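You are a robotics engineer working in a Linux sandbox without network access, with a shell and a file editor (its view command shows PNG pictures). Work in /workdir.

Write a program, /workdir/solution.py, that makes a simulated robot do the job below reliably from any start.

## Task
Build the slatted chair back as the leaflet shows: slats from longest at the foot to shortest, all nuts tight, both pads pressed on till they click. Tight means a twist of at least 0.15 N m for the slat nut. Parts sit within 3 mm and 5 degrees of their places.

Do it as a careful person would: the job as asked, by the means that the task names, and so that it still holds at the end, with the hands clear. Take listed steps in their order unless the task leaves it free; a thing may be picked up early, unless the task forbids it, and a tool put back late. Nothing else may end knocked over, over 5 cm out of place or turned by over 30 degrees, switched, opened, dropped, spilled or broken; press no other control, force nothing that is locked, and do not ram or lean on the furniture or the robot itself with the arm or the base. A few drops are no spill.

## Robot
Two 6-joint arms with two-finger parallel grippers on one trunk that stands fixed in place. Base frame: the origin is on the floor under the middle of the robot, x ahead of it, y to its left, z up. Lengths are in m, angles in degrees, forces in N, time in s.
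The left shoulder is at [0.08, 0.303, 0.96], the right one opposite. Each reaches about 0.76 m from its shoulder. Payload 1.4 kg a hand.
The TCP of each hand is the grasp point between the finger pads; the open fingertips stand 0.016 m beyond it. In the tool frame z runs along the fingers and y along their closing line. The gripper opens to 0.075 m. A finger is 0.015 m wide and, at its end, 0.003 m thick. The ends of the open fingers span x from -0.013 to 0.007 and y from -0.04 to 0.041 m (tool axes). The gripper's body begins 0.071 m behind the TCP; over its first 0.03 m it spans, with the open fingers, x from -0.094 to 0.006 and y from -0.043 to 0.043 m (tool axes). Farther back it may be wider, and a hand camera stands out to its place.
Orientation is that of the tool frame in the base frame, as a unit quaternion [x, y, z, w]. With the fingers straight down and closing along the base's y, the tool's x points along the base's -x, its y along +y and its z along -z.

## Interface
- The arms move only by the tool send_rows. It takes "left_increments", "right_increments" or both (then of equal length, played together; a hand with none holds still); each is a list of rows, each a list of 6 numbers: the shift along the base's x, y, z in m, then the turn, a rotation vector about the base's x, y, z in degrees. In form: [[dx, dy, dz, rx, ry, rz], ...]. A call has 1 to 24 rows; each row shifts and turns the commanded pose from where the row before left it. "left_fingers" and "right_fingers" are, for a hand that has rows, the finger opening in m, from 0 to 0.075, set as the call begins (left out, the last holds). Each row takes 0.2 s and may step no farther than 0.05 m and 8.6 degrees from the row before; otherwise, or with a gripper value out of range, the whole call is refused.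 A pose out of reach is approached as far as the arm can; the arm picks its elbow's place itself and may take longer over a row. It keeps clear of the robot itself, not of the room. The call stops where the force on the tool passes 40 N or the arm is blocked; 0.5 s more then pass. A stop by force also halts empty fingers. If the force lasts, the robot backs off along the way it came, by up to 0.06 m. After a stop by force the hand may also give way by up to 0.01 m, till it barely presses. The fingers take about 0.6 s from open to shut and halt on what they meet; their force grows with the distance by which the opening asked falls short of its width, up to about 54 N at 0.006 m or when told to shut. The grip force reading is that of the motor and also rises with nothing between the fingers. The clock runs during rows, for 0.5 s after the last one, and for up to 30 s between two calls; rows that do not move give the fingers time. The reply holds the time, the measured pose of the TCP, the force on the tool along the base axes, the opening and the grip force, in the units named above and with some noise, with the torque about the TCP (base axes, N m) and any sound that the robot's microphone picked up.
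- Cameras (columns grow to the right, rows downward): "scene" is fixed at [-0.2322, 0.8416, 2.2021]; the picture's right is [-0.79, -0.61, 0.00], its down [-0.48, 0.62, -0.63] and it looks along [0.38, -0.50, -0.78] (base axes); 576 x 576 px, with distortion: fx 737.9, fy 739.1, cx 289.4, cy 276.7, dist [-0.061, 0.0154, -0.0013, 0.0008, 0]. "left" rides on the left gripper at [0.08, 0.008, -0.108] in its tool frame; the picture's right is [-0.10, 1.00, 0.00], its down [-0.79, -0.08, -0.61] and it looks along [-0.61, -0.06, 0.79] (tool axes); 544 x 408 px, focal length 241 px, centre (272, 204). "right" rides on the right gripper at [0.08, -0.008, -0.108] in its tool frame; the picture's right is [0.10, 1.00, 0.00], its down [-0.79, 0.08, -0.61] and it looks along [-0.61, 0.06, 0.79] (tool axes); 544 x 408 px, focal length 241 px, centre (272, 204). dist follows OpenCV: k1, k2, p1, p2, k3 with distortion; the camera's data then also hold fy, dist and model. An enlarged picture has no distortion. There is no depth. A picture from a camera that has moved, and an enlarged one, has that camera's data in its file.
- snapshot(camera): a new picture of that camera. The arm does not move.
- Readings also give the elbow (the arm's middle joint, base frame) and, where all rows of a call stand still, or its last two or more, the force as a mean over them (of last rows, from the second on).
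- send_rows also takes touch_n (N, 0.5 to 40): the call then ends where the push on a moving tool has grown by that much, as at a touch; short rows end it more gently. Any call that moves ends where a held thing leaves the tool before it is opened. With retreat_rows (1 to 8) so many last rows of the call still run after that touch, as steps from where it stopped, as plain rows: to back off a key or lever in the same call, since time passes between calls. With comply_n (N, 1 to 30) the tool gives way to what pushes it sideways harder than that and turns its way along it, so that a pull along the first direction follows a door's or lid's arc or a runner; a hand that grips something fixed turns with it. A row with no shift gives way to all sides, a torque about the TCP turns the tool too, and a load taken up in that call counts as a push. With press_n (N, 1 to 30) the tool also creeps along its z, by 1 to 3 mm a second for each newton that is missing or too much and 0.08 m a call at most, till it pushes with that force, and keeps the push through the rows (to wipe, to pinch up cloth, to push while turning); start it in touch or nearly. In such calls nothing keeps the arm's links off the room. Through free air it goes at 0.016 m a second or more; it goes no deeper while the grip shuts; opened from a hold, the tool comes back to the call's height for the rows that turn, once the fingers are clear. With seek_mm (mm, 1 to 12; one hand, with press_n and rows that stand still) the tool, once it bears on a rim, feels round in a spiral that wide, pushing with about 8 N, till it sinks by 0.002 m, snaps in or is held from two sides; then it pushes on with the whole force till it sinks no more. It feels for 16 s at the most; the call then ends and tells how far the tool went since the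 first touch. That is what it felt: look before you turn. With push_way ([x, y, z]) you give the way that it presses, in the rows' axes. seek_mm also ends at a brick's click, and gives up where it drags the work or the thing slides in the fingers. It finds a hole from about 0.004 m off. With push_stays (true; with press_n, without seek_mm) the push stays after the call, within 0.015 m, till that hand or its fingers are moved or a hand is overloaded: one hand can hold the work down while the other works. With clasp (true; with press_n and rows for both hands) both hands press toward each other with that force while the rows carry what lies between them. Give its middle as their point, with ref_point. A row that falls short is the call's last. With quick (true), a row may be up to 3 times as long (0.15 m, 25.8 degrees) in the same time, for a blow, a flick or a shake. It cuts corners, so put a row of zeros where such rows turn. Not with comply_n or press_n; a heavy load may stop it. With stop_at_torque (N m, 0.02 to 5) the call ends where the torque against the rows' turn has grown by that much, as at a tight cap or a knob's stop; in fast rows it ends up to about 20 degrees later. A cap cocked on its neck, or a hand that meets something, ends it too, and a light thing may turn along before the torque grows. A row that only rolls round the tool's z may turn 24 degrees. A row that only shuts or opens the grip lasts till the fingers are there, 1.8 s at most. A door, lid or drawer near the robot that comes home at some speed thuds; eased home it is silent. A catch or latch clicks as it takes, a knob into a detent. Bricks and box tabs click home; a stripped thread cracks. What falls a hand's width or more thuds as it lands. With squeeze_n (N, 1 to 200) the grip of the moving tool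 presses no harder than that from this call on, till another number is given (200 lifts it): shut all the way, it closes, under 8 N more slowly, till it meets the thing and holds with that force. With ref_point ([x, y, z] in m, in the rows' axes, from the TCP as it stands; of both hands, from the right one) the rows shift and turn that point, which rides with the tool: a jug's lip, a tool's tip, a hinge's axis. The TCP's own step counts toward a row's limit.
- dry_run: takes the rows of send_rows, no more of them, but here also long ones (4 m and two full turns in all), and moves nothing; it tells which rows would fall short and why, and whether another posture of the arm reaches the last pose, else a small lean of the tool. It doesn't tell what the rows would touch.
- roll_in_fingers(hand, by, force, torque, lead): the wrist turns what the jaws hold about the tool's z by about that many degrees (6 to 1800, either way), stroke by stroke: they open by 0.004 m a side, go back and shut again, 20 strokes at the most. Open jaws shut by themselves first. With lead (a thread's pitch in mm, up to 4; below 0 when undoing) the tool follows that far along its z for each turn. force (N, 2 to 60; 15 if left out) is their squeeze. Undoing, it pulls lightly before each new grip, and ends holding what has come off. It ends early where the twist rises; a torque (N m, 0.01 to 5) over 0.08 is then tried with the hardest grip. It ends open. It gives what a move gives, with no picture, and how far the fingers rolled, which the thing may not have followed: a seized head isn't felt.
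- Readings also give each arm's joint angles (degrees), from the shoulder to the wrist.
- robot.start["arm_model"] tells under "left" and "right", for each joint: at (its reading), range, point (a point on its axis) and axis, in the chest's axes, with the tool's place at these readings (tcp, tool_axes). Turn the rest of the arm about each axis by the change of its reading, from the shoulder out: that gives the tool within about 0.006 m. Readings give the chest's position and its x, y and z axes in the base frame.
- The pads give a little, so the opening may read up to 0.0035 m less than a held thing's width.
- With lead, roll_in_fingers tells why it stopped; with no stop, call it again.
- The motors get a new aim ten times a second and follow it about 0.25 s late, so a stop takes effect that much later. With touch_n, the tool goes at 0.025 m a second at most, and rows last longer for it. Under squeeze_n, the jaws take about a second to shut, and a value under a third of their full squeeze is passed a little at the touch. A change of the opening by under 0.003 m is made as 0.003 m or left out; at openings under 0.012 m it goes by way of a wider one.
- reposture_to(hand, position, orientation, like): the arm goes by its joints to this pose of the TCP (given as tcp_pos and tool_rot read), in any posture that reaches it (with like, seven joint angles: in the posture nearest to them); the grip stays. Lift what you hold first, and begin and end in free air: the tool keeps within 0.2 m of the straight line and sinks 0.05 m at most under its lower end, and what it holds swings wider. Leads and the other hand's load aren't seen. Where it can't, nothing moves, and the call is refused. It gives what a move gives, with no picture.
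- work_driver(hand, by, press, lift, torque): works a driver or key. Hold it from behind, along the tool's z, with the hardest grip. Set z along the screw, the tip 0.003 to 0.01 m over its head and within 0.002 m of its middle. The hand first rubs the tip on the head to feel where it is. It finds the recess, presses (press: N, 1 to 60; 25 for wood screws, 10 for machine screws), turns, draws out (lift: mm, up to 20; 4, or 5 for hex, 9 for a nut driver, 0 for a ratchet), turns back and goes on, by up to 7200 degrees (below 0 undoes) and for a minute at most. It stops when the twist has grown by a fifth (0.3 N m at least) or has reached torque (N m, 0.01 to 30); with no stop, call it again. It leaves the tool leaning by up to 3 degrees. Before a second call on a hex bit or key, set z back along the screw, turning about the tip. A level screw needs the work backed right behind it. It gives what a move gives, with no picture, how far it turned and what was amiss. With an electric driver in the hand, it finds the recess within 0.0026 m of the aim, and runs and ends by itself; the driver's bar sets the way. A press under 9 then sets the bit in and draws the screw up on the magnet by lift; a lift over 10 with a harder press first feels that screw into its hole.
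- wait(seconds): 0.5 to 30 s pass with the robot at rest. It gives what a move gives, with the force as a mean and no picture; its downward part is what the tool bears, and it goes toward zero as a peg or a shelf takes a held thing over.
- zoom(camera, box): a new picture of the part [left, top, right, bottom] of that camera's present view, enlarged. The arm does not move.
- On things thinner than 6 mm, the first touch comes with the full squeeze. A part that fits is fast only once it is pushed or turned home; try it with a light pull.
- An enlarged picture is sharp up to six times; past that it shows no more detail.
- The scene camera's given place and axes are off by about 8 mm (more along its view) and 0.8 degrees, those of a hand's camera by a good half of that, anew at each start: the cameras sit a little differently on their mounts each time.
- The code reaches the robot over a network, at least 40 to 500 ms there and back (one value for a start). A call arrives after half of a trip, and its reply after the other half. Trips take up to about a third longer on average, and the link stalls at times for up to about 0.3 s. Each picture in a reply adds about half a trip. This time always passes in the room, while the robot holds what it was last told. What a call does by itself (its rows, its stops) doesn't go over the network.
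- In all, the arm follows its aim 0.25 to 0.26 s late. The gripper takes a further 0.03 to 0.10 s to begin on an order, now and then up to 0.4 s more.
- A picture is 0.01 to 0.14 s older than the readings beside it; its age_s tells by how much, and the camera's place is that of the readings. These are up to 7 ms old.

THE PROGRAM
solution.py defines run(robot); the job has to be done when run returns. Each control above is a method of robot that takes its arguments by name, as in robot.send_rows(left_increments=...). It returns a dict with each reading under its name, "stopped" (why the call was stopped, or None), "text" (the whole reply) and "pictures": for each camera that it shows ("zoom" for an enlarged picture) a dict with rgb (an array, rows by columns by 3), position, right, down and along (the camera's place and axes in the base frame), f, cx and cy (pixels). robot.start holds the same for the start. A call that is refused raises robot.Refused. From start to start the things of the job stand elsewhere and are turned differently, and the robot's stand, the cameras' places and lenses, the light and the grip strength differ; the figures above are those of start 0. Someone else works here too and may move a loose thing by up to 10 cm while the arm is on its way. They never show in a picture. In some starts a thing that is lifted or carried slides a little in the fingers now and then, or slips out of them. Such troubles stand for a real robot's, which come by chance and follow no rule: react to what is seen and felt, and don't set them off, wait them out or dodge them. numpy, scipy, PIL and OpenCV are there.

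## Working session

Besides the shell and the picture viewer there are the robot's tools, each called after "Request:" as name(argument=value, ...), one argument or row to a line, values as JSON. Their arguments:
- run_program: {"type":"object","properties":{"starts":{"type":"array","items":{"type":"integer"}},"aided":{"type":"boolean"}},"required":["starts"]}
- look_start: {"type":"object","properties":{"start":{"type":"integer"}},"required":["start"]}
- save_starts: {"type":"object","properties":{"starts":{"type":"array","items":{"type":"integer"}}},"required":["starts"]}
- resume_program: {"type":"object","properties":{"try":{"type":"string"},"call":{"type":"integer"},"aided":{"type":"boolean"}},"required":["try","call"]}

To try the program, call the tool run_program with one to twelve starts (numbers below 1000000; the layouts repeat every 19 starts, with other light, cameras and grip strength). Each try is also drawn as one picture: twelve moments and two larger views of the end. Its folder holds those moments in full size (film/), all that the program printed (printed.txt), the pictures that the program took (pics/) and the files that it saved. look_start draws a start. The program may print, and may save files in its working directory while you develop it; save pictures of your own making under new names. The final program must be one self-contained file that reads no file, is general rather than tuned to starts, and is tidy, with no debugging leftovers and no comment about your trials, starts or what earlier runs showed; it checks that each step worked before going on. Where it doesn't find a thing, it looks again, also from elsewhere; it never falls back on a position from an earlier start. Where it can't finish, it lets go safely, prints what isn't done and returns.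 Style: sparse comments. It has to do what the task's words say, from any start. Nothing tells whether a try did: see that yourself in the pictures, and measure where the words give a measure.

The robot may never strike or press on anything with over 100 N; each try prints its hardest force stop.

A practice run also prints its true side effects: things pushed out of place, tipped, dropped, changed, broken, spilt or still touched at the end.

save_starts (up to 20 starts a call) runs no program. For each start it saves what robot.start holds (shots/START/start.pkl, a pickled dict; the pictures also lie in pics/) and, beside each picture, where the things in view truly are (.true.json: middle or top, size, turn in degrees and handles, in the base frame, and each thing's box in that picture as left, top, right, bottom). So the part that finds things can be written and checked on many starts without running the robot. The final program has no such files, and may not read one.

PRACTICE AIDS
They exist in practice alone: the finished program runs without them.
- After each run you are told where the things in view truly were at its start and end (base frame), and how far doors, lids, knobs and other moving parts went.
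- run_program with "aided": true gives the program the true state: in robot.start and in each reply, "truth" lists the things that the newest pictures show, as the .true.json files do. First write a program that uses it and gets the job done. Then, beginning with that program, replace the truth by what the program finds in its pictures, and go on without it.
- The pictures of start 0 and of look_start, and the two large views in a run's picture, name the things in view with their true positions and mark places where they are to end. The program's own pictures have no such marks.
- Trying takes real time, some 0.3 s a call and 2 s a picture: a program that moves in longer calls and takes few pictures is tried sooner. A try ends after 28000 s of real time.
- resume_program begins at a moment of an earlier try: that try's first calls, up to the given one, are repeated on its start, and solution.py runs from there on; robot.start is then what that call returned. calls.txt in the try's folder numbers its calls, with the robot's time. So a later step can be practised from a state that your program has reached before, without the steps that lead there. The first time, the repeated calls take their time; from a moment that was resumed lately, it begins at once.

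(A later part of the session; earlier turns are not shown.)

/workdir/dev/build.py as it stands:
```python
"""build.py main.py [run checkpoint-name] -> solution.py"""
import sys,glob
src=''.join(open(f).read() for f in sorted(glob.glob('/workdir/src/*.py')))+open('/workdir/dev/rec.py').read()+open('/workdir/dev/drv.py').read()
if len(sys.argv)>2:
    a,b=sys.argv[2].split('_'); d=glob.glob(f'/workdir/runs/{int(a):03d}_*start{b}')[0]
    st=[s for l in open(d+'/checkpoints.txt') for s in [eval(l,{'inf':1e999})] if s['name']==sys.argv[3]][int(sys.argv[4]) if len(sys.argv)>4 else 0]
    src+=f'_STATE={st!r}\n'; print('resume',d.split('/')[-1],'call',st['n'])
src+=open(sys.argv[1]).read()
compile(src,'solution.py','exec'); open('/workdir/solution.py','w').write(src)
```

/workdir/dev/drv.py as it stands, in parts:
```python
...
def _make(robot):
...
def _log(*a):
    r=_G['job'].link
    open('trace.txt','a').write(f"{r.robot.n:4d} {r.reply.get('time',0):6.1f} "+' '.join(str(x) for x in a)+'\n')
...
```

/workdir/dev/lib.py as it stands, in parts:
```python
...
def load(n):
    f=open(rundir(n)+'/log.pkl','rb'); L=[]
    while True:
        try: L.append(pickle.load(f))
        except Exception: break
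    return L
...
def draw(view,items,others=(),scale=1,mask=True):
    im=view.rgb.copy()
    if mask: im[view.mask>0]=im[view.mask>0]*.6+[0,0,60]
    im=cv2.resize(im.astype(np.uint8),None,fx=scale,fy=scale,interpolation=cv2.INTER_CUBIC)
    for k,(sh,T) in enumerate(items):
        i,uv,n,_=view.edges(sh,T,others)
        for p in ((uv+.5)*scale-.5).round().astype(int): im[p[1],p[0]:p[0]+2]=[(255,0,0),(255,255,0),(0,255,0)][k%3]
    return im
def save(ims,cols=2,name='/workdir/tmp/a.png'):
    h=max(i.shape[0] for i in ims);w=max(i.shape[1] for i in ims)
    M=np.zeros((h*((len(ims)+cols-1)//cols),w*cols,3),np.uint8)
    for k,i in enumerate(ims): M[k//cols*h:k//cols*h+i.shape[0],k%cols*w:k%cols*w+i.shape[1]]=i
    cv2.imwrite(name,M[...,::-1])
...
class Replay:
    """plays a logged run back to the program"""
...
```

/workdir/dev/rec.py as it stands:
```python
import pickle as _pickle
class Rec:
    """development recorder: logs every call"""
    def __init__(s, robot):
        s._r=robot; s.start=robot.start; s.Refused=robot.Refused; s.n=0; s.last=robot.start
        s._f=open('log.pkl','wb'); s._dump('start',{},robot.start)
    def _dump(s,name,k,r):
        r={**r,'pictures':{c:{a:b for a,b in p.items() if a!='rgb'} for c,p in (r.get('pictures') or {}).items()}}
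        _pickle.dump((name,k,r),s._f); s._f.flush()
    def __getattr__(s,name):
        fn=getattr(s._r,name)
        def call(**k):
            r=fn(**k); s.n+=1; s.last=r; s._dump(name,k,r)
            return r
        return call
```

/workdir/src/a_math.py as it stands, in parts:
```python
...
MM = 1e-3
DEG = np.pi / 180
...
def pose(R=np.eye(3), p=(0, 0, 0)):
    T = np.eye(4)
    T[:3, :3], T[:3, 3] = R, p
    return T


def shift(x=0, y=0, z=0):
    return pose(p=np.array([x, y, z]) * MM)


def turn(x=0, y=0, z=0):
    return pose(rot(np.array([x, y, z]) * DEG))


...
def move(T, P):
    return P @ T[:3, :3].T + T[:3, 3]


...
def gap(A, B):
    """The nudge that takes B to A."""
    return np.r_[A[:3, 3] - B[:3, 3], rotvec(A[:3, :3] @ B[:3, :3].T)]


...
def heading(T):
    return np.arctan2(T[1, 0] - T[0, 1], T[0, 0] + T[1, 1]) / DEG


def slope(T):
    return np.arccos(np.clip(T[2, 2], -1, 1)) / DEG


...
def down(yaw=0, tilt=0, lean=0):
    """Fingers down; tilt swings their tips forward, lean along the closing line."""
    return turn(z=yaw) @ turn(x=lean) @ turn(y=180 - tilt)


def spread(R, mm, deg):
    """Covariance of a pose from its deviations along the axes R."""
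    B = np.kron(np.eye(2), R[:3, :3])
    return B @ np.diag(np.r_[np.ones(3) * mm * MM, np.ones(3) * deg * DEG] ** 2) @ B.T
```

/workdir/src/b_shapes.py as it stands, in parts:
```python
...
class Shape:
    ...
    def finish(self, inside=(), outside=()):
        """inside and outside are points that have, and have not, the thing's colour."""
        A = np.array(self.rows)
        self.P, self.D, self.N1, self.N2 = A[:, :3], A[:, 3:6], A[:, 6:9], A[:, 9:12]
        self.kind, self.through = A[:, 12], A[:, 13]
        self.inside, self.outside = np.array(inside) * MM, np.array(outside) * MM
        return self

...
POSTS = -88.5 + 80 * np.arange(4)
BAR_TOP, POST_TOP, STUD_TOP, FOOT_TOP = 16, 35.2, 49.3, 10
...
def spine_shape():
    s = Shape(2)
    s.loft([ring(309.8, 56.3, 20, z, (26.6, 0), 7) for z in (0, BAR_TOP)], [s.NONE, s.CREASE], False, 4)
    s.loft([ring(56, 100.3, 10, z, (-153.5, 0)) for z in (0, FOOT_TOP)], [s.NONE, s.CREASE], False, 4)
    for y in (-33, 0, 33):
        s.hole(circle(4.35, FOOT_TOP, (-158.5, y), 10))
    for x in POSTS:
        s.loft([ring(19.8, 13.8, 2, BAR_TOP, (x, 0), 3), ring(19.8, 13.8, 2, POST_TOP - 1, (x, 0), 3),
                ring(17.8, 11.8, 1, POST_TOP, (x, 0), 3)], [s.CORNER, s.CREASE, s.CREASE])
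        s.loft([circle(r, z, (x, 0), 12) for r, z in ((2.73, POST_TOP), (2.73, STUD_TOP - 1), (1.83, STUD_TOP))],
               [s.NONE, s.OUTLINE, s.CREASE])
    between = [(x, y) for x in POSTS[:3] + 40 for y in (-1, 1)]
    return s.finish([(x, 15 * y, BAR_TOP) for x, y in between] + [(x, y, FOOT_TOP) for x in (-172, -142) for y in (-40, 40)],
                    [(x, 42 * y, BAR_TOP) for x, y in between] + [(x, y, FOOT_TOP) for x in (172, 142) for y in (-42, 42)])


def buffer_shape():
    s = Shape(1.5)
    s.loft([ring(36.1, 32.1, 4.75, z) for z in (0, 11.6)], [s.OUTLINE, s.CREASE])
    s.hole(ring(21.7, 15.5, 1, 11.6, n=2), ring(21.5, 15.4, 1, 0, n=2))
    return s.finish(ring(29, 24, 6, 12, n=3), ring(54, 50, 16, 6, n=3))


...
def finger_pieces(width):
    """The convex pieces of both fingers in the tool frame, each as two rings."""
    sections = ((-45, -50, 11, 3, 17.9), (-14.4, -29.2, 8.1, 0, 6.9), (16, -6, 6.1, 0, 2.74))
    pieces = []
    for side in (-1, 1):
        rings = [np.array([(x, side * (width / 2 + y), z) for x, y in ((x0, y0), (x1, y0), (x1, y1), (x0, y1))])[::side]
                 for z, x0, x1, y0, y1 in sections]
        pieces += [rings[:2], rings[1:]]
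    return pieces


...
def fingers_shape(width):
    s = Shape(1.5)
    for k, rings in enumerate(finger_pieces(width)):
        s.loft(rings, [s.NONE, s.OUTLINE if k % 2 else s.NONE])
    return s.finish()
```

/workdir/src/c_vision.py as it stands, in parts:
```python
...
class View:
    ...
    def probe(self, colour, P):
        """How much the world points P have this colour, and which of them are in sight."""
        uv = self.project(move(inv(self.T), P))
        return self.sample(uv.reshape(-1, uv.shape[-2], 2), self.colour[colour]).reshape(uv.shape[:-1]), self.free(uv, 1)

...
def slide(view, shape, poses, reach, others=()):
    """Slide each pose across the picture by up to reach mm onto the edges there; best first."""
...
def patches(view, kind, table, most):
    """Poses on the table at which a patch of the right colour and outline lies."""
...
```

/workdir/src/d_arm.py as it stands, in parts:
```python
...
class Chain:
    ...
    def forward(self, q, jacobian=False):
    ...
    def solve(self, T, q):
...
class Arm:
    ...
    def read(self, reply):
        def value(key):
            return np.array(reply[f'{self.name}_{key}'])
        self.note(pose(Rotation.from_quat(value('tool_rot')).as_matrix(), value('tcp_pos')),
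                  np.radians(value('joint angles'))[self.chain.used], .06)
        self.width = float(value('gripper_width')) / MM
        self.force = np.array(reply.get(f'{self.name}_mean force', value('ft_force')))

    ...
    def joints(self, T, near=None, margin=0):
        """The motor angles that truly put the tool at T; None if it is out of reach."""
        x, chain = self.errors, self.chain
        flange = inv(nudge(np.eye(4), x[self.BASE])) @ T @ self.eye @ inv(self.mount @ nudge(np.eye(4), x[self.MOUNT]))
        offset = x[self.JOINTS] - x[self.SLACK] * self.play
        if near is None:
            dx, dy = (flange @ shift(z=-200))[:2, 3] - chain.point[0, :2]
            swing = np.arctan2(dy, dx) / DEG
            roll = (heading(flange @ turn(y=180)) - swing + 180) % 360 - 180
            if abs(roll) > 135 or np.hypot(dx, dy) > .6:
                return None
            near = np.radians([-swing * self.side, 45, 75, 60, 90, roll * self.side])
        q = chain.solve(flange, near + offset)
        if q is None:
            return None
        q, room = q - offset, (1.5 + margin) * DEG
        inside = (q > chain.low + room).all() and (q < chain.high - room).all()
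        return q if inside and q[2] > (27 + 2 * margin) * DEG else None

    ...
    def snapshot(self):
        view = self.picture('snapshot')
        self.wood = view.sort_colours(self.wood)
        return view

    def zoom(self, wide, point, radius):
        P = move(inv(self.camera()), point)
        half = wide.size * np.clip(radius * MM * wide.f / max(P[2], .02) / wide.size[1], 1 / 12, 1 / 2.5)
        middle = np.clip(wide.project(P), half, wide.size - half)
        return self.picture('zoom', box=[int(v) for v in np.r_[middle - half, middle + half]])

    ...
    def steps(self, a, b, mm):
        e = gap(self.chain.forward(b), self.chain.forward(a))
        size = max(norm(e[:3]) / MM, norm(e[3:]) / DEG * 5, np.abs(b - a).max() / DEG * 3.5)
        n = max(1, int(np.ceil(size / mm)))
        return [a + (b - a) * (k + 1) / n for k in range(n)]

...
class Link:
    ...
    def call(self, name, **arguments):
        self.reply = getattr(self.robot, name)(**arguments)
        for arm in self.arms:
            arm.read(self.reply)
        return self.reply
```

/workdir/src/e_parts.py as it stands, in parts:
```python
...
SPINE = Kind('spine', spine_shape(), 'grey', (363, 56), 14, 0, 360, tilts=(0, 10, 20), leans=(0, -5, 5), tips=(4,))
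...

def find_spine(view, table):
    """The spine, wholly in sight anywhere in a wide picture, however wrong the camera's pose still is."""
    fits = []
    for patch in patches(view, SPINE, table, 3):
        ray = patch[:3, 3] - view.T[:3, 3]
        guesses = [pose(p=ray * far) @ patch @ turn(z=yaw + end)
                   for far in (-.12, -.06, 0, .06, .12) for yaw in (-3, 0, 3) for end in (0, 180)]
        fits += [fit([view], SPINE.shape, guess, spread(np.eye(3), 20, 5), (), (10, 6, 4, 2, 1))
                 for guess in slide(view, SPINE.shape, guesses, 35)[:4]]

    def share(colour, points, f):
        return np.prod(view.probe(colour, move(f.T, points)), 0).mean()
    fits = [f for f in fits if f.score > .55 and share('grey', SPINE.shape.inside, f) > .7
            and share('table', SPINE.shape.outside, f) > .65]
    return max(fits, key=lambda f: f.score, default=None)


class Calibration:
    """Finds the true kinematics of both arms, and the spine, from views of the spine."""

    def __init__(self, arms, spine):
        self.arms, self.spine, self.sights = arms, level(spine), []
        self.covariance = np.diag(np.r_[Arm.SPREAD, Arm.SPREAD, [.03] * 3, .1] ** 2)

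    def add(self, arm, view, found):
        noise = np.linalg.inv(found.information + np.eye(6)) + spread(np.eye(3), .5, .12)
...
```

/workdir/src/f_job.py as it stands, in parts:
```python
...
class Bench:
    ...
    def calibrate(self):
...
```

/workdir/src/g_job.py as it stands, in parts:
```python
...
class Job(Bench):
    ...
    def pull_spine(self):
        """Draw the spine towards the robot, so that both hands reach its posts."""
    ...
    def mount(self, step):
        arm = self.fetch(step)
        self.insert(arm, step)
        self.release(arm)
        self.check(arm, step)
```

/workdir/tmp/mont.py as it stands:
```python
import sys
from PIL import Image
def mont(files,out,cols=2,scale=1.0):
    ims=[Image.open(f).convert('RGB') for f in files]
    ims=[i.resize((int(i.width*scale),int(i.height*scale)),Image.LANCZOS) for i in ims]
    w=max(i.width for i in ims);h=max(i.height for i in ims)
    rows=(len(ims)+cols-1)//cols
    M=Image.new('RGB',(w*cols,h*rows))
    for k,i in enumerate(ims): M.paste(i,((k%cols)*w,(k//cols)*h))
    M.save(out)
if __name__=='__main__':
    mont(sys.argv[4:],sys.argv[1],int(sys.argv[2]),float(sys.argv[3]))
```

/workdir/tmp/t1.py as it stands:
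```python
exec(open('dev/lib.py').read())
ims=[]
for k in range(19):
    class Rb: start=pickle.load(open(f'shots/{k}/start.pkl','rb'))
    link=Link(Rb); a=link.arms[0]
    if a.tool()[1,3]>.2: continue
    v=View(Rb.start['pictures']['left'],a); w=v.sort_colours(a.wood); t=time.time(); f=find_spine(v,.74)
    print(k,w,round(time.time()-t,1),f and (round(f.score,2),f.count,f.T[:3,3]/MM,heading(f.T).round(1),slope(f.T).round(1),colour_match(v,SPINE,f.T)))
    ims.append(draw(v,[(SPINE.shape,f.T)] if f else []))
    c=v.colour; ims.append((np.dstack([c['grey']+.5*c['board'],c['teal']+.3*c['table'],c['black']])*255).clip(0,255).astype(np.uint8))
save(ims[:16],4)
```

```bash
cd /workdir && python3 - <<'E'
exec(open('dev/lib.py').read())
L=load('11_12'); n,k,r=L[-1]
print(r['stopped']); print([l for l in r['text'].split('\n') if not l.startswith(('left','chest'))]); print(np.array(k['right_increments'])[:,:].round(3)[::3])
print(L[-3][2]['right_joint angles'])
E
python3 tmp/mont.py tmp/a.png 3 0.8 $(ls runs/011_start6/pics/*_left.png | tail -6)
```

```text
None
['time: 90.4', 'right_tcp_pos: [0.2578, -0.247, 0.907]', 'right_tool_rot: [-0.098, 0.975, 0.077, 0.184]', 'right_ft_force: [2.0, 0.3, 0.6]', 'right_torque: [0.0, 0.02, -0.05]', 'right_gripper_width: 0.04', 'right_gripper_force: 0.1', 'right_joint angles: [9.2, -24.7, 0.0, 141.0, 41.9, 82.6, -0.9]', 'right_elbow: [-0.029, -0.314, 1.2001]', "right hand out of reach, approached as far as the arm can: row 15 (row 15: the arm would meet the robot's body; short by 0.024 m and 3.0 degrees)", "right joints allow a turn about the tool's z of: [130.0, -130.0]"]
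[[ 0.   -0.    0.01  1.5  -0.11  0.39]
 [-0.01 -0.02 -0.    1.11 -0.42  1.27]
 [-0.01 -0.02 -0.    1.17 -1.25  1.72]
 [-0.01 -0.03 -0.01  0.7  -2.99  2.54]
 [-0.   -0.   -0.   -0.21  0.84 -0.  ]
 [-0.01 -0.02 -0.   -1.37 -2.69  1.5 ]
 [ 0.    0.    0.    0.    0.    0.  ]]
[47.0, 46.0, 0.0, 51.0, 81.3, 94.3, 57.6]
```

View /workdir/tmp/a.png

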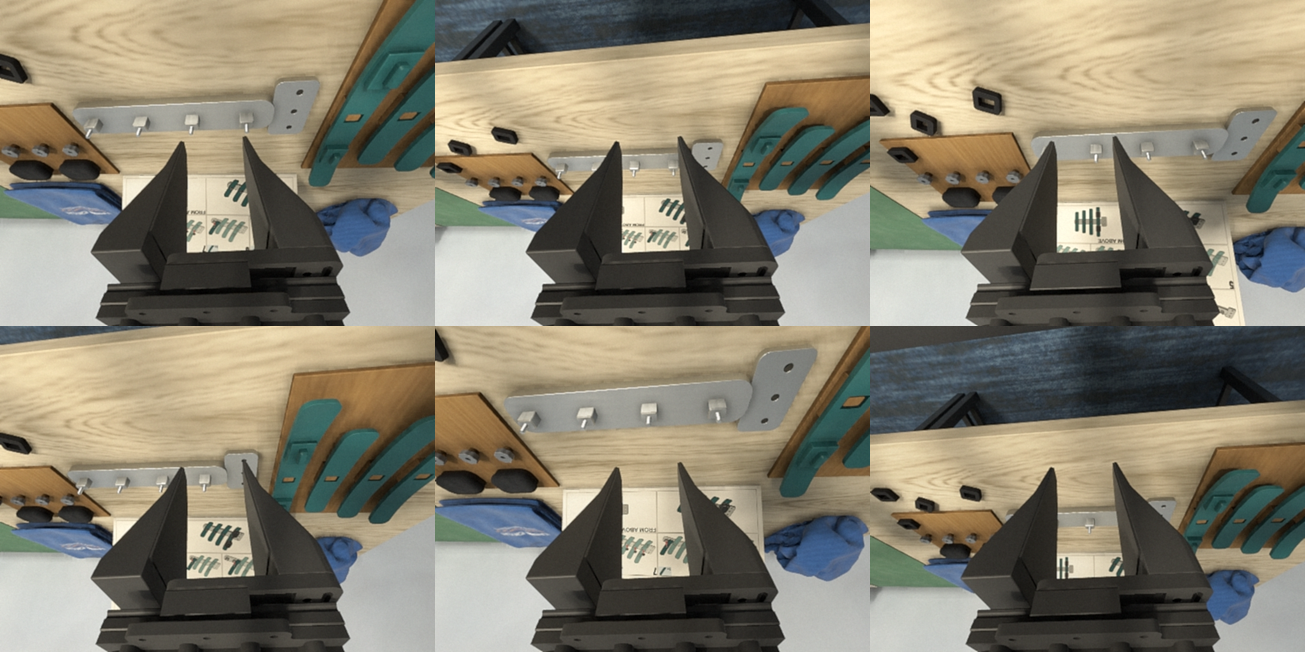

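```bash
cd /workdir && cat > tmp/t3.py <<'E'
exec(open('dev/lib.py').read())
r=Replay('11_6'); job=Job(r); ims=[]
_fs=find_spine
def find_spine(view,table):
    print('wood',job.left.wood,'patches',[(p[:2,3].round(3),heading(p)) for p in patches(view,SPINE,table,3)])
    c=view.colour; ims.append((np.dstack([c['grey']+.5*c['board'],c['teal']+.3*c['table'],c['black']])*255).clip(0,255).astype(np.uint8))
    global fit
    f0=fit; fs=[]
    def fit(*a): fs.append(f0(*a)); return fs[-1]
    o=_fs(view,table); fit=f0
    if fs:
        f=max(fs,key=lambda f:f.score); sh=lambda c,p:np.prod(view.probe(c,move(f.T,p)),0).round(1)
        print(f.score,f.T[:3,3],sh('grey',SPINE.shape.inside),sh('table',SPINE.shape.outside)); ims.append(draw(view,[(SPINE.shape,f.T)]))
    return o
try: job.calibrate()
except BaseException as e: print(repr(e))
save([cv2.resize(i,None,fx=.7,fy=.7) for i in ims[:4]+ims[10:12]],2)
a=job.right
for x,z,t in [(.25,.77,0),(.25,.77,20),(.25,.84,20),(.22,.77,0),(.3,.84,20),(.3,.91,20),(.26,.91,20),(.24,.91,0),(.2,.88,0)]:
    print(x,z,t,a.joints(pose(p=[x,-.3,z])@down(0,t))/DEG)
print(a.chain.low/DEG,a.chain.high/DEG)
E
python3 tmp/t3.py
```

```text
wood [-0.32 -0.1   5.28] patches [(array([ 0.53, -0.1 ]), np.float64(96.0)), (array([0.56, 0.16]), np.float64(176.0)), (array([ 0.58, -0.21]), np.float64(124.0))]
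0.4980585164652517 [ 0.52 -0.14  0.79] [0.  0.  0.  0.  0.  0.  0.1 0.  0.  0. ] [1.  0.  0.  1.  0.  0.9 0.  0.  0.  0. ]
wood [-0.32 -0.1   5.17] patches [(array([ 0.52, -0.05]), np.float64(96.0)), (array([0.38, 0.17]), np.float64(0.0)), (array([0.46, 0.22]), np.float64(108.0))]
0.5808766350435607 [ 0.49 -0.04  0.77] [1.  1.  1.  1.  1.  1.  0.  0.  0.1 0. ] [1. 1. 0. 1. 1. 1. 1. 1. 0. 1.]
wood [-0.32 -0.1   5.25] patches [(array([0.72, 0.58]), np.float64(0.0)), (array([ 0.53, -0.06]), np.float64(96.0)), (array([0.73, 0.63]), np.float64(148.0))]
0.5240669558100405 [ 0.46 -0.05  0.78] [1.  1.  0.  0.  0.9 0.9 0.  0.  1.  0. ] [0. 1. 0. 1. 1. 0. 0. 0. 0. 1.]
wood [-0.32 -0.1   5.28] patches [(array([ 0.5, -0. ]), np.float64(92.0)), (array([0.45, 0.18]), np.float64(112.0)), (array([0.38, 0.16]), np.float64(176.0))]
0.6860812182777527 [0.49 0.01 0.75] [1. 1. 0. 0. 0. 0. 1. 1. 1. 1.] [1. 1. 0. 0. 1. 0. 1. 0. 1. 0.]
wood [-0.32 -0.1   5.24] patches [(array([ 0.54, -0.06]), np.float64(96.0)), (array([0.68, 0.63]), np.float64(0.0)), (array([0.64, 0.58]), np.float64(28.0))]
0.5193035376216425 [ 0.48 -0.03  0.78] [1.  1.  1.  1.  0.  0.  1.  0.  0.4 0. ] [1. 1. 1. 1. 0. 1. 1. 1. 1. 0.]
wood [-0.31 -0.1   5.16] patches [(array([ 0.51, -0.05]), np.float64(92.0)), (array([0.52, 0.22]), np.float64(84.0)), (array([0.46, 0.2 ]), np.float64(108.0))]
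0.5887344747948636 [ 0.49 -0.05  0.76] [1. 1. 1. 1. 1. 1. 0. 0. 0. 0.] [1. 1. 1. 1. 1. 1. 1. 1. 1. 1.]
wood [-0.32 -0.1   5.16] patches [(array([ 0.2 , -0.16]), np.float64(92.0)), (array([ 0.25, -0.28]), np.float64(112.0))]
0.4919085825287697 [ 0.21 -0.13  0.79] [0.8 0.  1.  0.9 0.  1.  0.2 0.  1.  0. ] [0. 1. 0. 1. 0. 1. 0. 0. 0. 1.]
Trouble('the spine is not to be seen')
0.25 0.77 0 [ -0.12  14.73 143.42  21.85  89.88   0.12]
0.25 0.77 20 [ -0.12  -1.24 162.67  -1.44  89.88   0.12]
0.25 0.84 20 [ -0.12 -19.51 153.76  25.74  89.88   0.12]
0.22 0.77 0 [ -0.12   9.66 150.46  19.87  89.88   0.12]
0.3 0.84 20 [ -0.12  -6.45 144.33  22.11  89.88   0.12]
0.3 0.91 20 [ -0.12 -14.15 132.87  41.27  89.88   0.12]
0.26 0.91 20 [ -0.12 -24.17 139.36  44.8   89.88   0.12]
0.24 0.91 0 [ -0.12  -8.29 128.38  59.91  89.88   0.12]
0.2 0.88 0 [ -0.12 -15.37 141.07  54.3   89.88   0.12]
[-148.  -88.    2.  -88.    2. -118.] [173. 118. 175.  88. 178. 118.]
```

View /workdir/tmp/a.png

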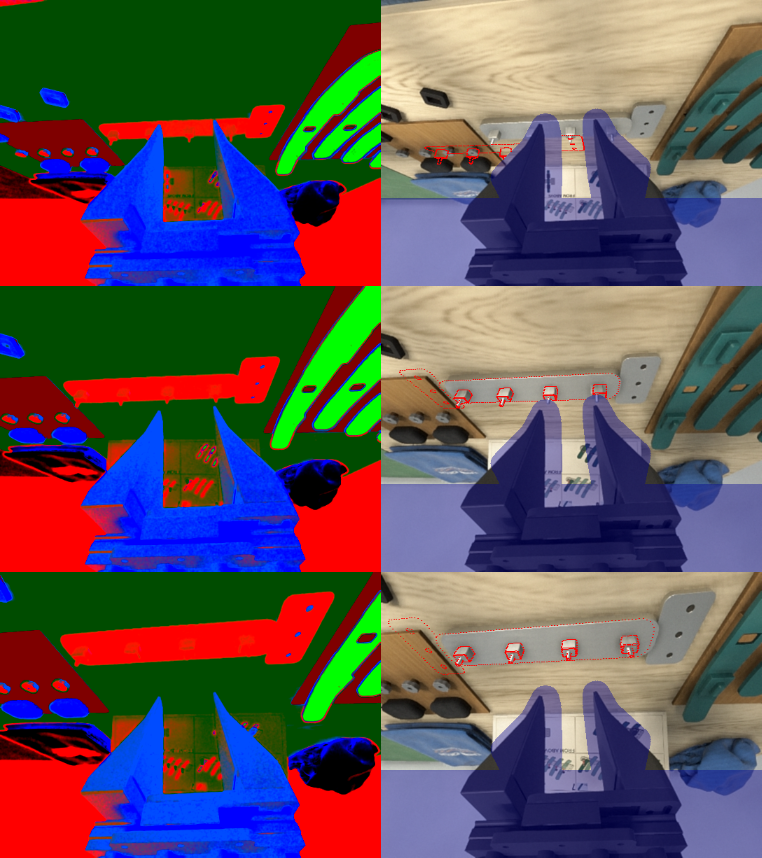

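```bash
cd /workdir && python3 - <<'E'
p='src/b_shapes.py'; s=open(p).read()
a=s.index("    between = [(x, y) for x in POSTS[:3]"); b=s.index("def buffer_shape")
s=s[:a]+'''    inside = [(x, 20, BAR_TOP) for x in POSTS + [40, 40, 40, 22]] + [(x, 41, FOOT_TOP) for x in (-172, -136)] + [(174, 6, BAR_TOP)]
    outside = [(x, 42, 8) for x in POSTS + 40] + [(194, 8, 8), (-194, 30, 5), (-153, 63, 5), (-113, 44, 5)]
    return s.finish(*(np.vstack([points, np.array(points) * [1, -1, 1]]) for points in (inside, outside)))


'''+s[b:]
open(p,'w').write(s)
p='src/e_parts.py'; s=open(p).read()
a=s.index("def find_spine"); b=s.index("class Calibration")
s=s[:a]+'''def find_spine(view, table):
    """The spine, wholly in sight anywhere in a wide picture, however wrong the camera's pose still is."""
    def share(colour, points, poses):
        return np.prod(view.probe(colour, np.array([move(T, points) for T in poses])), 0).mean(1)
    guesses = [pose(p=(patch - view.T)[:3, 3] * far) @ patch @ shift(along, across) @ turn(z=yaw + end)
               for patch in patches(view, SPINE, table, 3) for far in np.arange(-.25, .16, .05)
               for along in range(-75, 76, 15) for across in (-10, 0, 10) for yaw in (-4, 0, 4) for end in (0, 180)]
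    if not guesses:
        return None
    scores = share('grey', SPINE.shape.inside, guesses) + share('table', SPINE.shape.outside, guesses)
    fits = [fit([view], SPINE.shape, guess, spread(np.eye(3), 20, 5), (), (10, 6, 4, 2, 1))
            for guess in slide(view, SPINE.shape, [guesses[k] for k in np.argsort(-scores)[:20]], 15)[:6]]
    fits = [f for f in fits if f.score > .55 and share('grey', SPINE.shape.inside, [f.T]) > .7
            and share('table', SPINE.shape.outside, [f.T]) > .55]
    return max(fits, key=lambda f: f.score, default=None)


'''+s[b:]
open(p,'w').write(s)
p='src/d_arm.py'; s=open(p).read()
s=s.replace("return q if inside and q[2] > (27 + 2 * margin) * DEG else None","return q if inside and q[2] > (27 + 2 * margin) * DEG and q[1] > (2 * margin - 22) * DEG else None")
open(p,'w').write(s)
E
cat > tmp/t4.py <<'E'
exec(open('dev/lib.py').read())
for run in ('11_6','10_6'):
    r=Replay(run); link=Link(r)
    for i in range(1,len(r.L)):
        name=r.L[i][0]
        if name=='send_rows': link.call(name)
        elif name=='zoom': r.zoom()
        else:
            a=link.arms['right' in r.L[i][2]['pictures']]; v=a.snapshot(); t=time.time(); f=find_spine(v,.74)
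            if f: print(run,i,round(time.time()-t,1),round(f.score,2),f.count,f.T[:3,3]/MM,heading(f.T).round(1),slope(f.T).round(1))
E
python3 tmp/t4.py; python3 tmp/t1.py | cut -c1-110
```

```text
11_6 6 1.3 0.7 619 [493.97  13.18 759.43] -89.6 4.4
11_6 14 1.4 0.69 759 [494.65  13.49 755.57] -89.7 4.3
10_6 26 1.2 0.74 434 [474.87  12.84 736.59] -88.7 4.5
1 [-0.16 -0.05  5.  ] 1.3 (0.67, 749, array([320.9 ,   4.38, 743.72]), np.float64(-95.6), np.float64(2.1), np.
4 [-0.31 -0.12  5.01] 1.3 (0.73, 519, array([358.73,  27.06, 747.36]), np.float64(-87.1), np.float64(1.7), np.
5 [-0.14 -0.03  5.03] 1.2 None
7 [-0.2  -0.05  4.88] 1.3 (0.69, 759, array([366.15, 104.32, 740.22]), np.float64(-93.9), np.float64(2.6), np.
8 [-0.24 -0.06  5.18] 1.4 None
9 [-0.11 -0.01  5.15] 1.3 (0.72, 749, array([358.02,  98.71, 746.2 ]), np.float64(-87.8), np.float64(1.2), np.
10 [-0.18 -0.06  4.96] 1.3 None
12 [-0.18 -0.06  4.9 ] 1.3 (0.73, 478, array([392.11, -80.53, 746.39]), np.float64(-88.4), np.float64(2.1), np
13 [-0.27 -0.12  4.9 ] 1.2 (0.65, 388, array([397.69,  16.44, 738.78]), np.float64(-89.5), np.float64(1.7), np
14 [-0.19 -0.07  5.16] 1.3 (0.74, 525, array([417.89, 110.91, 744.62]), np.float64(-82.0), np.float64(1.5), np
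16 [-0.24 -0.09  5.25] 1.3 None
17 [-0.29 -0.1   4.87] 1.3 (0.67, 409, array([419.38, -53.59, 748.34]), np.float64(-91.6), np.float64(1.8), np
18 [-0.11 -0.02  5.15] 1.2 None
```

```bash
cd /workdir && python3 - <<'E'
p='src/b_shapes.py'; s=open(p).read()
s=s.replace("sections = ((-45, -50, 11, 3, 17.9),","sections = ((-71, -60, 11, 3, 31), (-45, -50, 11, 3, 17.9),")
s=s.replace("pieces += [rings[:2], rings[1:]]","pieces += itertools.pairwise(rings)")
s=s.replace("s.OUTLINE if k % 2 else s.NONE","s.OUTLINE if k % 3 == 2 else s.NONE")
open(p,'w').write(s)
E
cat >> dev/drv.py <<'E'
def _guard(fn):
    def run(robot):
        job=_make(robot if hasattr(type(robot),'reply') else Rec(robot))
        try: fn(job)
        except Exception as e:
            _log(_tb.format_exc()); print('FAILED',repr(e))
    return run
E
cat > dev/e7.py <<'E'
@_guard
def run(job):
    if job.spine is None: job.calibrate()
    if not hasattr(job,'origin'): job.pull_spine()
    for step in job.steps[:8]:
        if step not in job.fitted: job.mount(step)
E
cat > dev/e8.py <<'E'
@_guard
def run(job):
    a=job.right; T0=a.chain.forward(a.aim)
    for y in (-.3,-.18,-.05):
      for z in (.76,.84):
        for yaw,tilt in ((0,0),(0,20),(50,0),(90,0),(-90,0)):
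            out=[]
            for x in (.3,.27,.24,.21,.18):
                T=pose(p=[x,y,z])@down(yaw,tilt); q=a.chain.solve(T,np.radians([0,10,120,40,90,-yaw]))
                r=job.link.robot.dry_run(right_increments=[(gap(T,T0)/np.repeat([1,DEG],3)).tolist()])
                out.append(('%.0f/%.0f'%(q[1]/DEG,q[2]/DEG) if q is not None else '-')+('' if 'short' not in r['text'] and 'reach' not in r['text'].replace('within reach','') else '!'))
                open('dry.txt','a').write(f'{x,y,z,yaw,tilt} {out[-1]} '+r['text'].replace('\n',' ')+'\n')
            _log(y,z,yaw,tilt,out)
E
python3 dev/build.py dev/e8.py
```

```text
(no output)
```

Request:
run_program(
  starts=[1],
  aided=true,
)

```text
start 1: the program ran to its end; ended at 10 s after 150 calls; force stops 0; side effects: none; picture: runs/012_start1/film.png
truly, at the start (base frame, m): backrest spine middle [0.325, 0.001, 0.764], turned -92.0 degrees; rubber buffer middle [0.233, -0.436, 0.746], turned -80.0 degrees; extra long slat middle [0.325, 0.234, 0.778], turned -90.0 degrees; rubber buffer middle [0.239, -0.327, 0.746], turned 45.0 degrees; long slat middle [0.325, 0.444, 0.774], turned -90.0 degrees; rubber buffer middle [0.34, -0.405, 0.755], turned -128.0 degrees; medium slat middle [0.325, 0.374, 0.772], turned -90.0 degrees; rubber buffer middle [0.227, -0.218, 0.746], turned 89.0 degrees; short slat middle [0.325, 0.304, 0.769], turned -90.0 degrees; slat nut middle [0.388, -0.24, 0.762], turned -90.0 degrees; slat nut middle [0.388, -0.304, 0.762], turned -90.0 degrees; slat nut middle [0.388, -0.368, 0.762], turned -90.0 degrees; slat nut middle [0.38, -0.458, 0.756], turned -121.0 degrees; lumbar pad middle [0.462, -0.276, 0.763], turned 0.0 degrees; lumbar pad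 middle [0.462, -0.396, 0.763], turned 0.0 degrees; buffer board middle [0.4, -0.336, 0.751], turned -90.0 degrees
truly, at the end (base frame, m): backrest spine middle [0.325, 0.001, 0.764], turned -92.0 degrees; rubber buffer middle [0.233, -0.436, 0.746], turned -80.0 degrees; extra long slat middle [0.325, 0.234, 0.778], turned -90.0 degrees; rubber buffer middle [0.239, -0.327, 0.746], turned 45.0 degrees; long slat middle [0.325, 0.444, 0.774], turned -90.0 degrees; rubber buffer middle [0.34, -0.405, 0.755], turned -128.0 degrees; medium slat middle [0.325, 0.374, 0.772], turned -90.0 degrees; rubber buffer middle [0.227, -0.218, 0.746], turned 89.0 degrees; short slat middle [0.325, 0.304, 0.769], turned -90.0 degrees; slat nut middle [0.388, -0.24, 0.762], turned -90.0 degrees; slat nut middle [0.388, -0.304, 0.762], turned -90.0 degrees; slat nut middle [0.388, -0.368, 0.762], turned -90.0 degrees; slat nut middle [0.38, -0.458, 0.756], turned -121.0 degrees; lumbar pad middle [0.462, -0.276, 0.763], turned 0.0 degrees; lumbar pad middle [0.462, -0.396, 0.763], turned 0.0 degrees; buffer board middle [0.4, -0.336, 0.751], turned -90.0 degrees
```

```bash
cd /workdir && head -5 runs/012_start1/dry.txt | cut -c1-300; cat runs/012_start1/trace.txt | cut -c12-; python3 dev/build.py dev/e7.py
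```

```text
(0.3, -0.3, 0.76, 0, 0) 25/131! every row is in reach
(0.27, -0.3, 0.76, 0, 0) 20/139! every row is in reach
(0.24, -0.3, 0.76, 0, 0) 16/146! every row is in reach
(0.21, -0.3, 0.76, 0, 0) 11/153! every row is in reach
(0.18, -0.3, 0.76, 0, 0) 5/160! right hand would fall short: row 1 (row 1: the arm would meet the robot's body; short by 0.097 m and 0.0 degrees; no clear posture reaches the last pose from here; it does with the tool turned by [-11.0, 11.0, 0.0] degrees about the base axes)
 -0.3 0.76 0 0 ['25/131!', '20/139!', '16/146!', '11/153!', '5/160!']
 -0.3 0.76 0 20 ['11/152!', '6/159!', '0/166!', '-7/172!', '-17/178!']
 -0.3 0.76 50 0 ['23/135!', '18/142!', '13/149!', '9/156!', '3/163!']
 -0.3 0.76 90 0 ['19/141!', '14/149!', '9/155!', '4/162!', '-2/168!']
 -0.3 0.76 -90 0 ['19/141!', '14/149!', '9/155!', '4/162!', '-2/168!']
 -0.3 0.84 0 0 ['12/125!', '6/133!', '-1/139!', '-8/145!', '-15/151!']
 -0.3 0.84 0 20 ['-6/144!', '-14/150!', '-22/155!', '-32/160!', '-44/164!']
 -0.3 0.84 50 0 ['9/129!', '3/136!', '-4/142!', '-11/148!', '-19/153!']
 -0.3 0.84 90 0 ['4/135!', '-3/141!', '-10/147!', '-17/153!', '-26/157!']
 -0.3 0.84 -90 0 ['4/135!', '-3/141!', '-10/147!', '-17/153!', '-26/157!']
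 -0.18 0.76 0 0 ['28/125!', '24/132!', '20/139!', '16/145!', '12/151!']
 -0.18 0.76 0 20 ['16/144!', '12/150!', '8/156!', '4/161!', '-0/165!']
 -0.18 0.76 50 0 ['28/125!', '25/132!', '21/138!', '17/144!', '14/149!']
 -0.18 0.76 90 0 ['26/130!', '22/136!', '19/142!', '15/147!', '12/151!']
 -0.18 0.76 -90 0 ['20/140!', '15/146!', '11/153!', '6/159!', '1/165!']
 -0.18 0.84 0 0 ['16/119!', '11/126!', '6/132!', '0/138!', '-5/144!']
 -0.18 0.84 0 20 ['1/137!', '-5/143!', '-11/147!', '-17/151!', '-22/155!']
 -0.18 0.84 50 0 ['16/119!', '12/126!', '7/131!', '2/137!', '-3/141!']
 -0.18 0.84 90 0 ['13/124!', '8/130!', '3/135!', '-1/140!', '-5/144!']
 -0.18 0.84 -90 0 ['5/133!', '-1/139!', '-7/145!', '-14/150!', '-22/155!']
 -0.05 0.76 0 0 ['39/105!', '36/112!', '32/118!', '30/123!', '27/128!']
 -0.05 0.76 0 20 ['29/122!', '27/127!', '24/131!', '22/135!', '20/137!']
 -0.05 0.76 50 0 ['41/101!', '38/108!', '35/113!', '32/118!', '30/122!']
 -0.05 0.76 90 0 ['39/105!', '36/110!', '34/115!', '32/119!', '30/123!']
 -0.05 0.76 -90 0 ['29/123!', '26/129!', '23/134!', '20/139!', '18/143!']
 -0.05 0.84 0 0 ['30/100!', '25/106!', '22/112!', '18/117!', '15/122!']
 -0.05 0.84 0 20 ['18/116!', '14/121!', '11/125!', '9/128!', '6/130!']
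 -0.05 0.84 50 0 ['32/96!', '28/102!', '25/107!', '21/112!', '19/116!']
 -0.05 0.84 90 0 ['30/99!', '26/105!', '23/110!', '20/114!', '18/117!']
 -0.05 0.84 -90 0 ['18/117!', '14/123!', '10/128!', '6/132!', '2/136!']
```

Request:
run_program(
  starts=[12,6],
  aided=true,
)

```text
start 12: the program ran to its end; ended at 275 s after 155 calls; force stops 0; side effects: back buffer3 is still touched; picture: runs/013_start12/film.png
truly, at the start (base frame, m): backrest spine middle [0.395, -0.072, 0.764], turned -90.0 degrees; rubber buffer middle [0.312, -0.371, 0.746], turned 12.0 degrees; extra long slat middle [0.395, 0.163, 0.778], turned -90.0 degrees; rubber buffer middle [0.346, -0.312, 0.746], turned 100.0 degrees; long slat middle [0.395, 0.373, 0.774], turned -90.0 degrees; rubber buffer middle [0.352, -0.433, 0.752], turned 17.0 degrees; medium slat middle [0.395, 0.303, 0.772], turned -90.0 degrees; rubber buffer middle [0.395, -0.503, 0.755], turned -90.0 degrees; short slat middle [0.395, 0.233, 0.769], turned -90.0 degrees; slat nut middle [0.458, -0.311, 0.762], turned -90.0 degrees; slat nut middle [0.458, -0.375, 0.762], turned -90.0 degrees; slat nut middle [0.458, -0.439, 0.762], turned -90.0 degrees; slat nut middle [0.458, -0.503, 0.762], turned -90.0 degrees; lumbar pad middle [0.532, -0.347, 0.763], turned 0.0 degrees; lumbar pad middle [0.532, -0.467, 0.763], turned 0.0 degrees; slat board middle [0.395, 0.268, 0.753], turned -90.0 degrees
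truly, at the end (base frame, m): backrest spine middle [0.336, -0.072, 0.764], turned -91.0 degrees; rubber buffer middle [0.312, -0.371, 0.746], turned 12.0 degrees; extra long slat middle [0.395, 0.163, 0.778], turned -90.0 degrees; rubber buffer middle [0.337, 0.016, 0.762], turned 89.0 degrees; long slat middle [0.395, 0.373, 0.774], turned -90.0 degrees; rubber buffer middle [0.352, -0.433, 0.752], turned 17.0 degrees; medium slat middle [0.395, 0.303, 0.772], turned -90.0 degrees; rubber buffer middle [0.339, -0.064, 0.781], turned 89.0 degrees; short slat middle [0.395, 0.233, 0.769], turned -90.0 degrees; lumbar pad middle [0.532, -0.347, 0.763], turned 0.0 degrees; lumbar pad middle [0.532, -0.467, 0.763], turned 0.0 degrees; slat board middle [0.395, 0.268, 0.753], turned -90.0 degrees; backrest leaflet middle [0.686, -0.071, 0.873], turned -90.0 degrees; buffer board middle [0.47, -0.407, 0.751], turned -90.0 degrees
FAILED Trouble('the buffer does not go on')

start 6: the program ran to its end; ended at 292 s after 128 calls; force stops 0; side effects: back buffer2 is still touched; picture: runs/013_start6/film.png
truly, at the start (base frame, m): backrest spine middle [0.501, 0.034, 0.764], turned -90.0 degrees; rubber buffer middle [0.412, -0.188, 0.746], turned 66.0 degrees; extra long slat middle [0.501, 0.269, 0.778], turned -90.0 degrees; rubber buffer middle [0.404, -0.373, 0.746], turned 85.0 degrees; long slat middle [0.501, 0.479, 0.774], turned -90.0 degrees; rubber buffer middle [0.442, -0.312, 0.746], turned -38.0 degrees; medium slat middle [0.501, 0.409, 0.772], turned -90.0 degrees; rubber buffer middle [0.501, -0.397, 0.755], turned -90.0 degrees; short slat middle [0.501, 0.339, 0.769], turned -90.0 degrees; slat nut middle [0.564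, -0.205, 0.762], turned -90.0 degrees; slat nut middle [0.564, -0.269, 0.762], turned -90.0 degrees; slat nut middle [0.564, -0.333, 0.762], turned -90.0 degrees; slat nut middle [0.564, -0.397, 0.762], turned -90.0 degrees; lumbar pad middle [0.638, -0.241, 0.763], turned 0.0 degrees; lumbar pad middle [0.638, -0.361, 0.763], turned 0.0 degrees; slat board middle [0.501, 0.374, 0.753], turned -90.0 degrees
truly, at the end (base frame, m): backrest spine middle [0.413, 0.031, 0.764], turned -89.0 degrees; rubber buffer middle [0.412, -0.188, 0.746], turned 66.0 degrees; extra long slat middle [0.501, 0.269, 0.778], turned -90.0 degrees; rubber buffer middle [0.404, -0.373, 0.746], turned 85.0 degrees; long slat middle [0.501, 0.479, 0.774], turned -90.0 degrees; rubber buffer middle [0.416, 0.122, 0.781], turned 91.0 degrees; medium slat middle [0.501, 0.409, 0.772], turned -90.0 degrees; rubber buffer middle [0.501, -0.397, 0.755], turned -90.0 degrees; short slat middle [0.501, 0.339, 0.769], turned -90.0 degrees; slat nut middle [0.564, -0.205, 0.762], turned -90.0 degrees; slat nut middle [0.564, -0.269, 0.762], turned -90.0 degrees; slat nut middle [0.564, -0.333, 0.762], turned -90.0 degrees; slat nut middle [0.564, -0.397, 0.762], turned -90.0 degrees; lumbar pad middle [0.638, -0.241, 0.763], turned 0.0 degrees; lumbar pad middle [0.638, -0.361, 0.763], turned 0.0 degrees; slat board middle [0.501, 0.374, 0.753], turned -90.0 degrees
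FAILED Trouble('the right hand does not reach')
```

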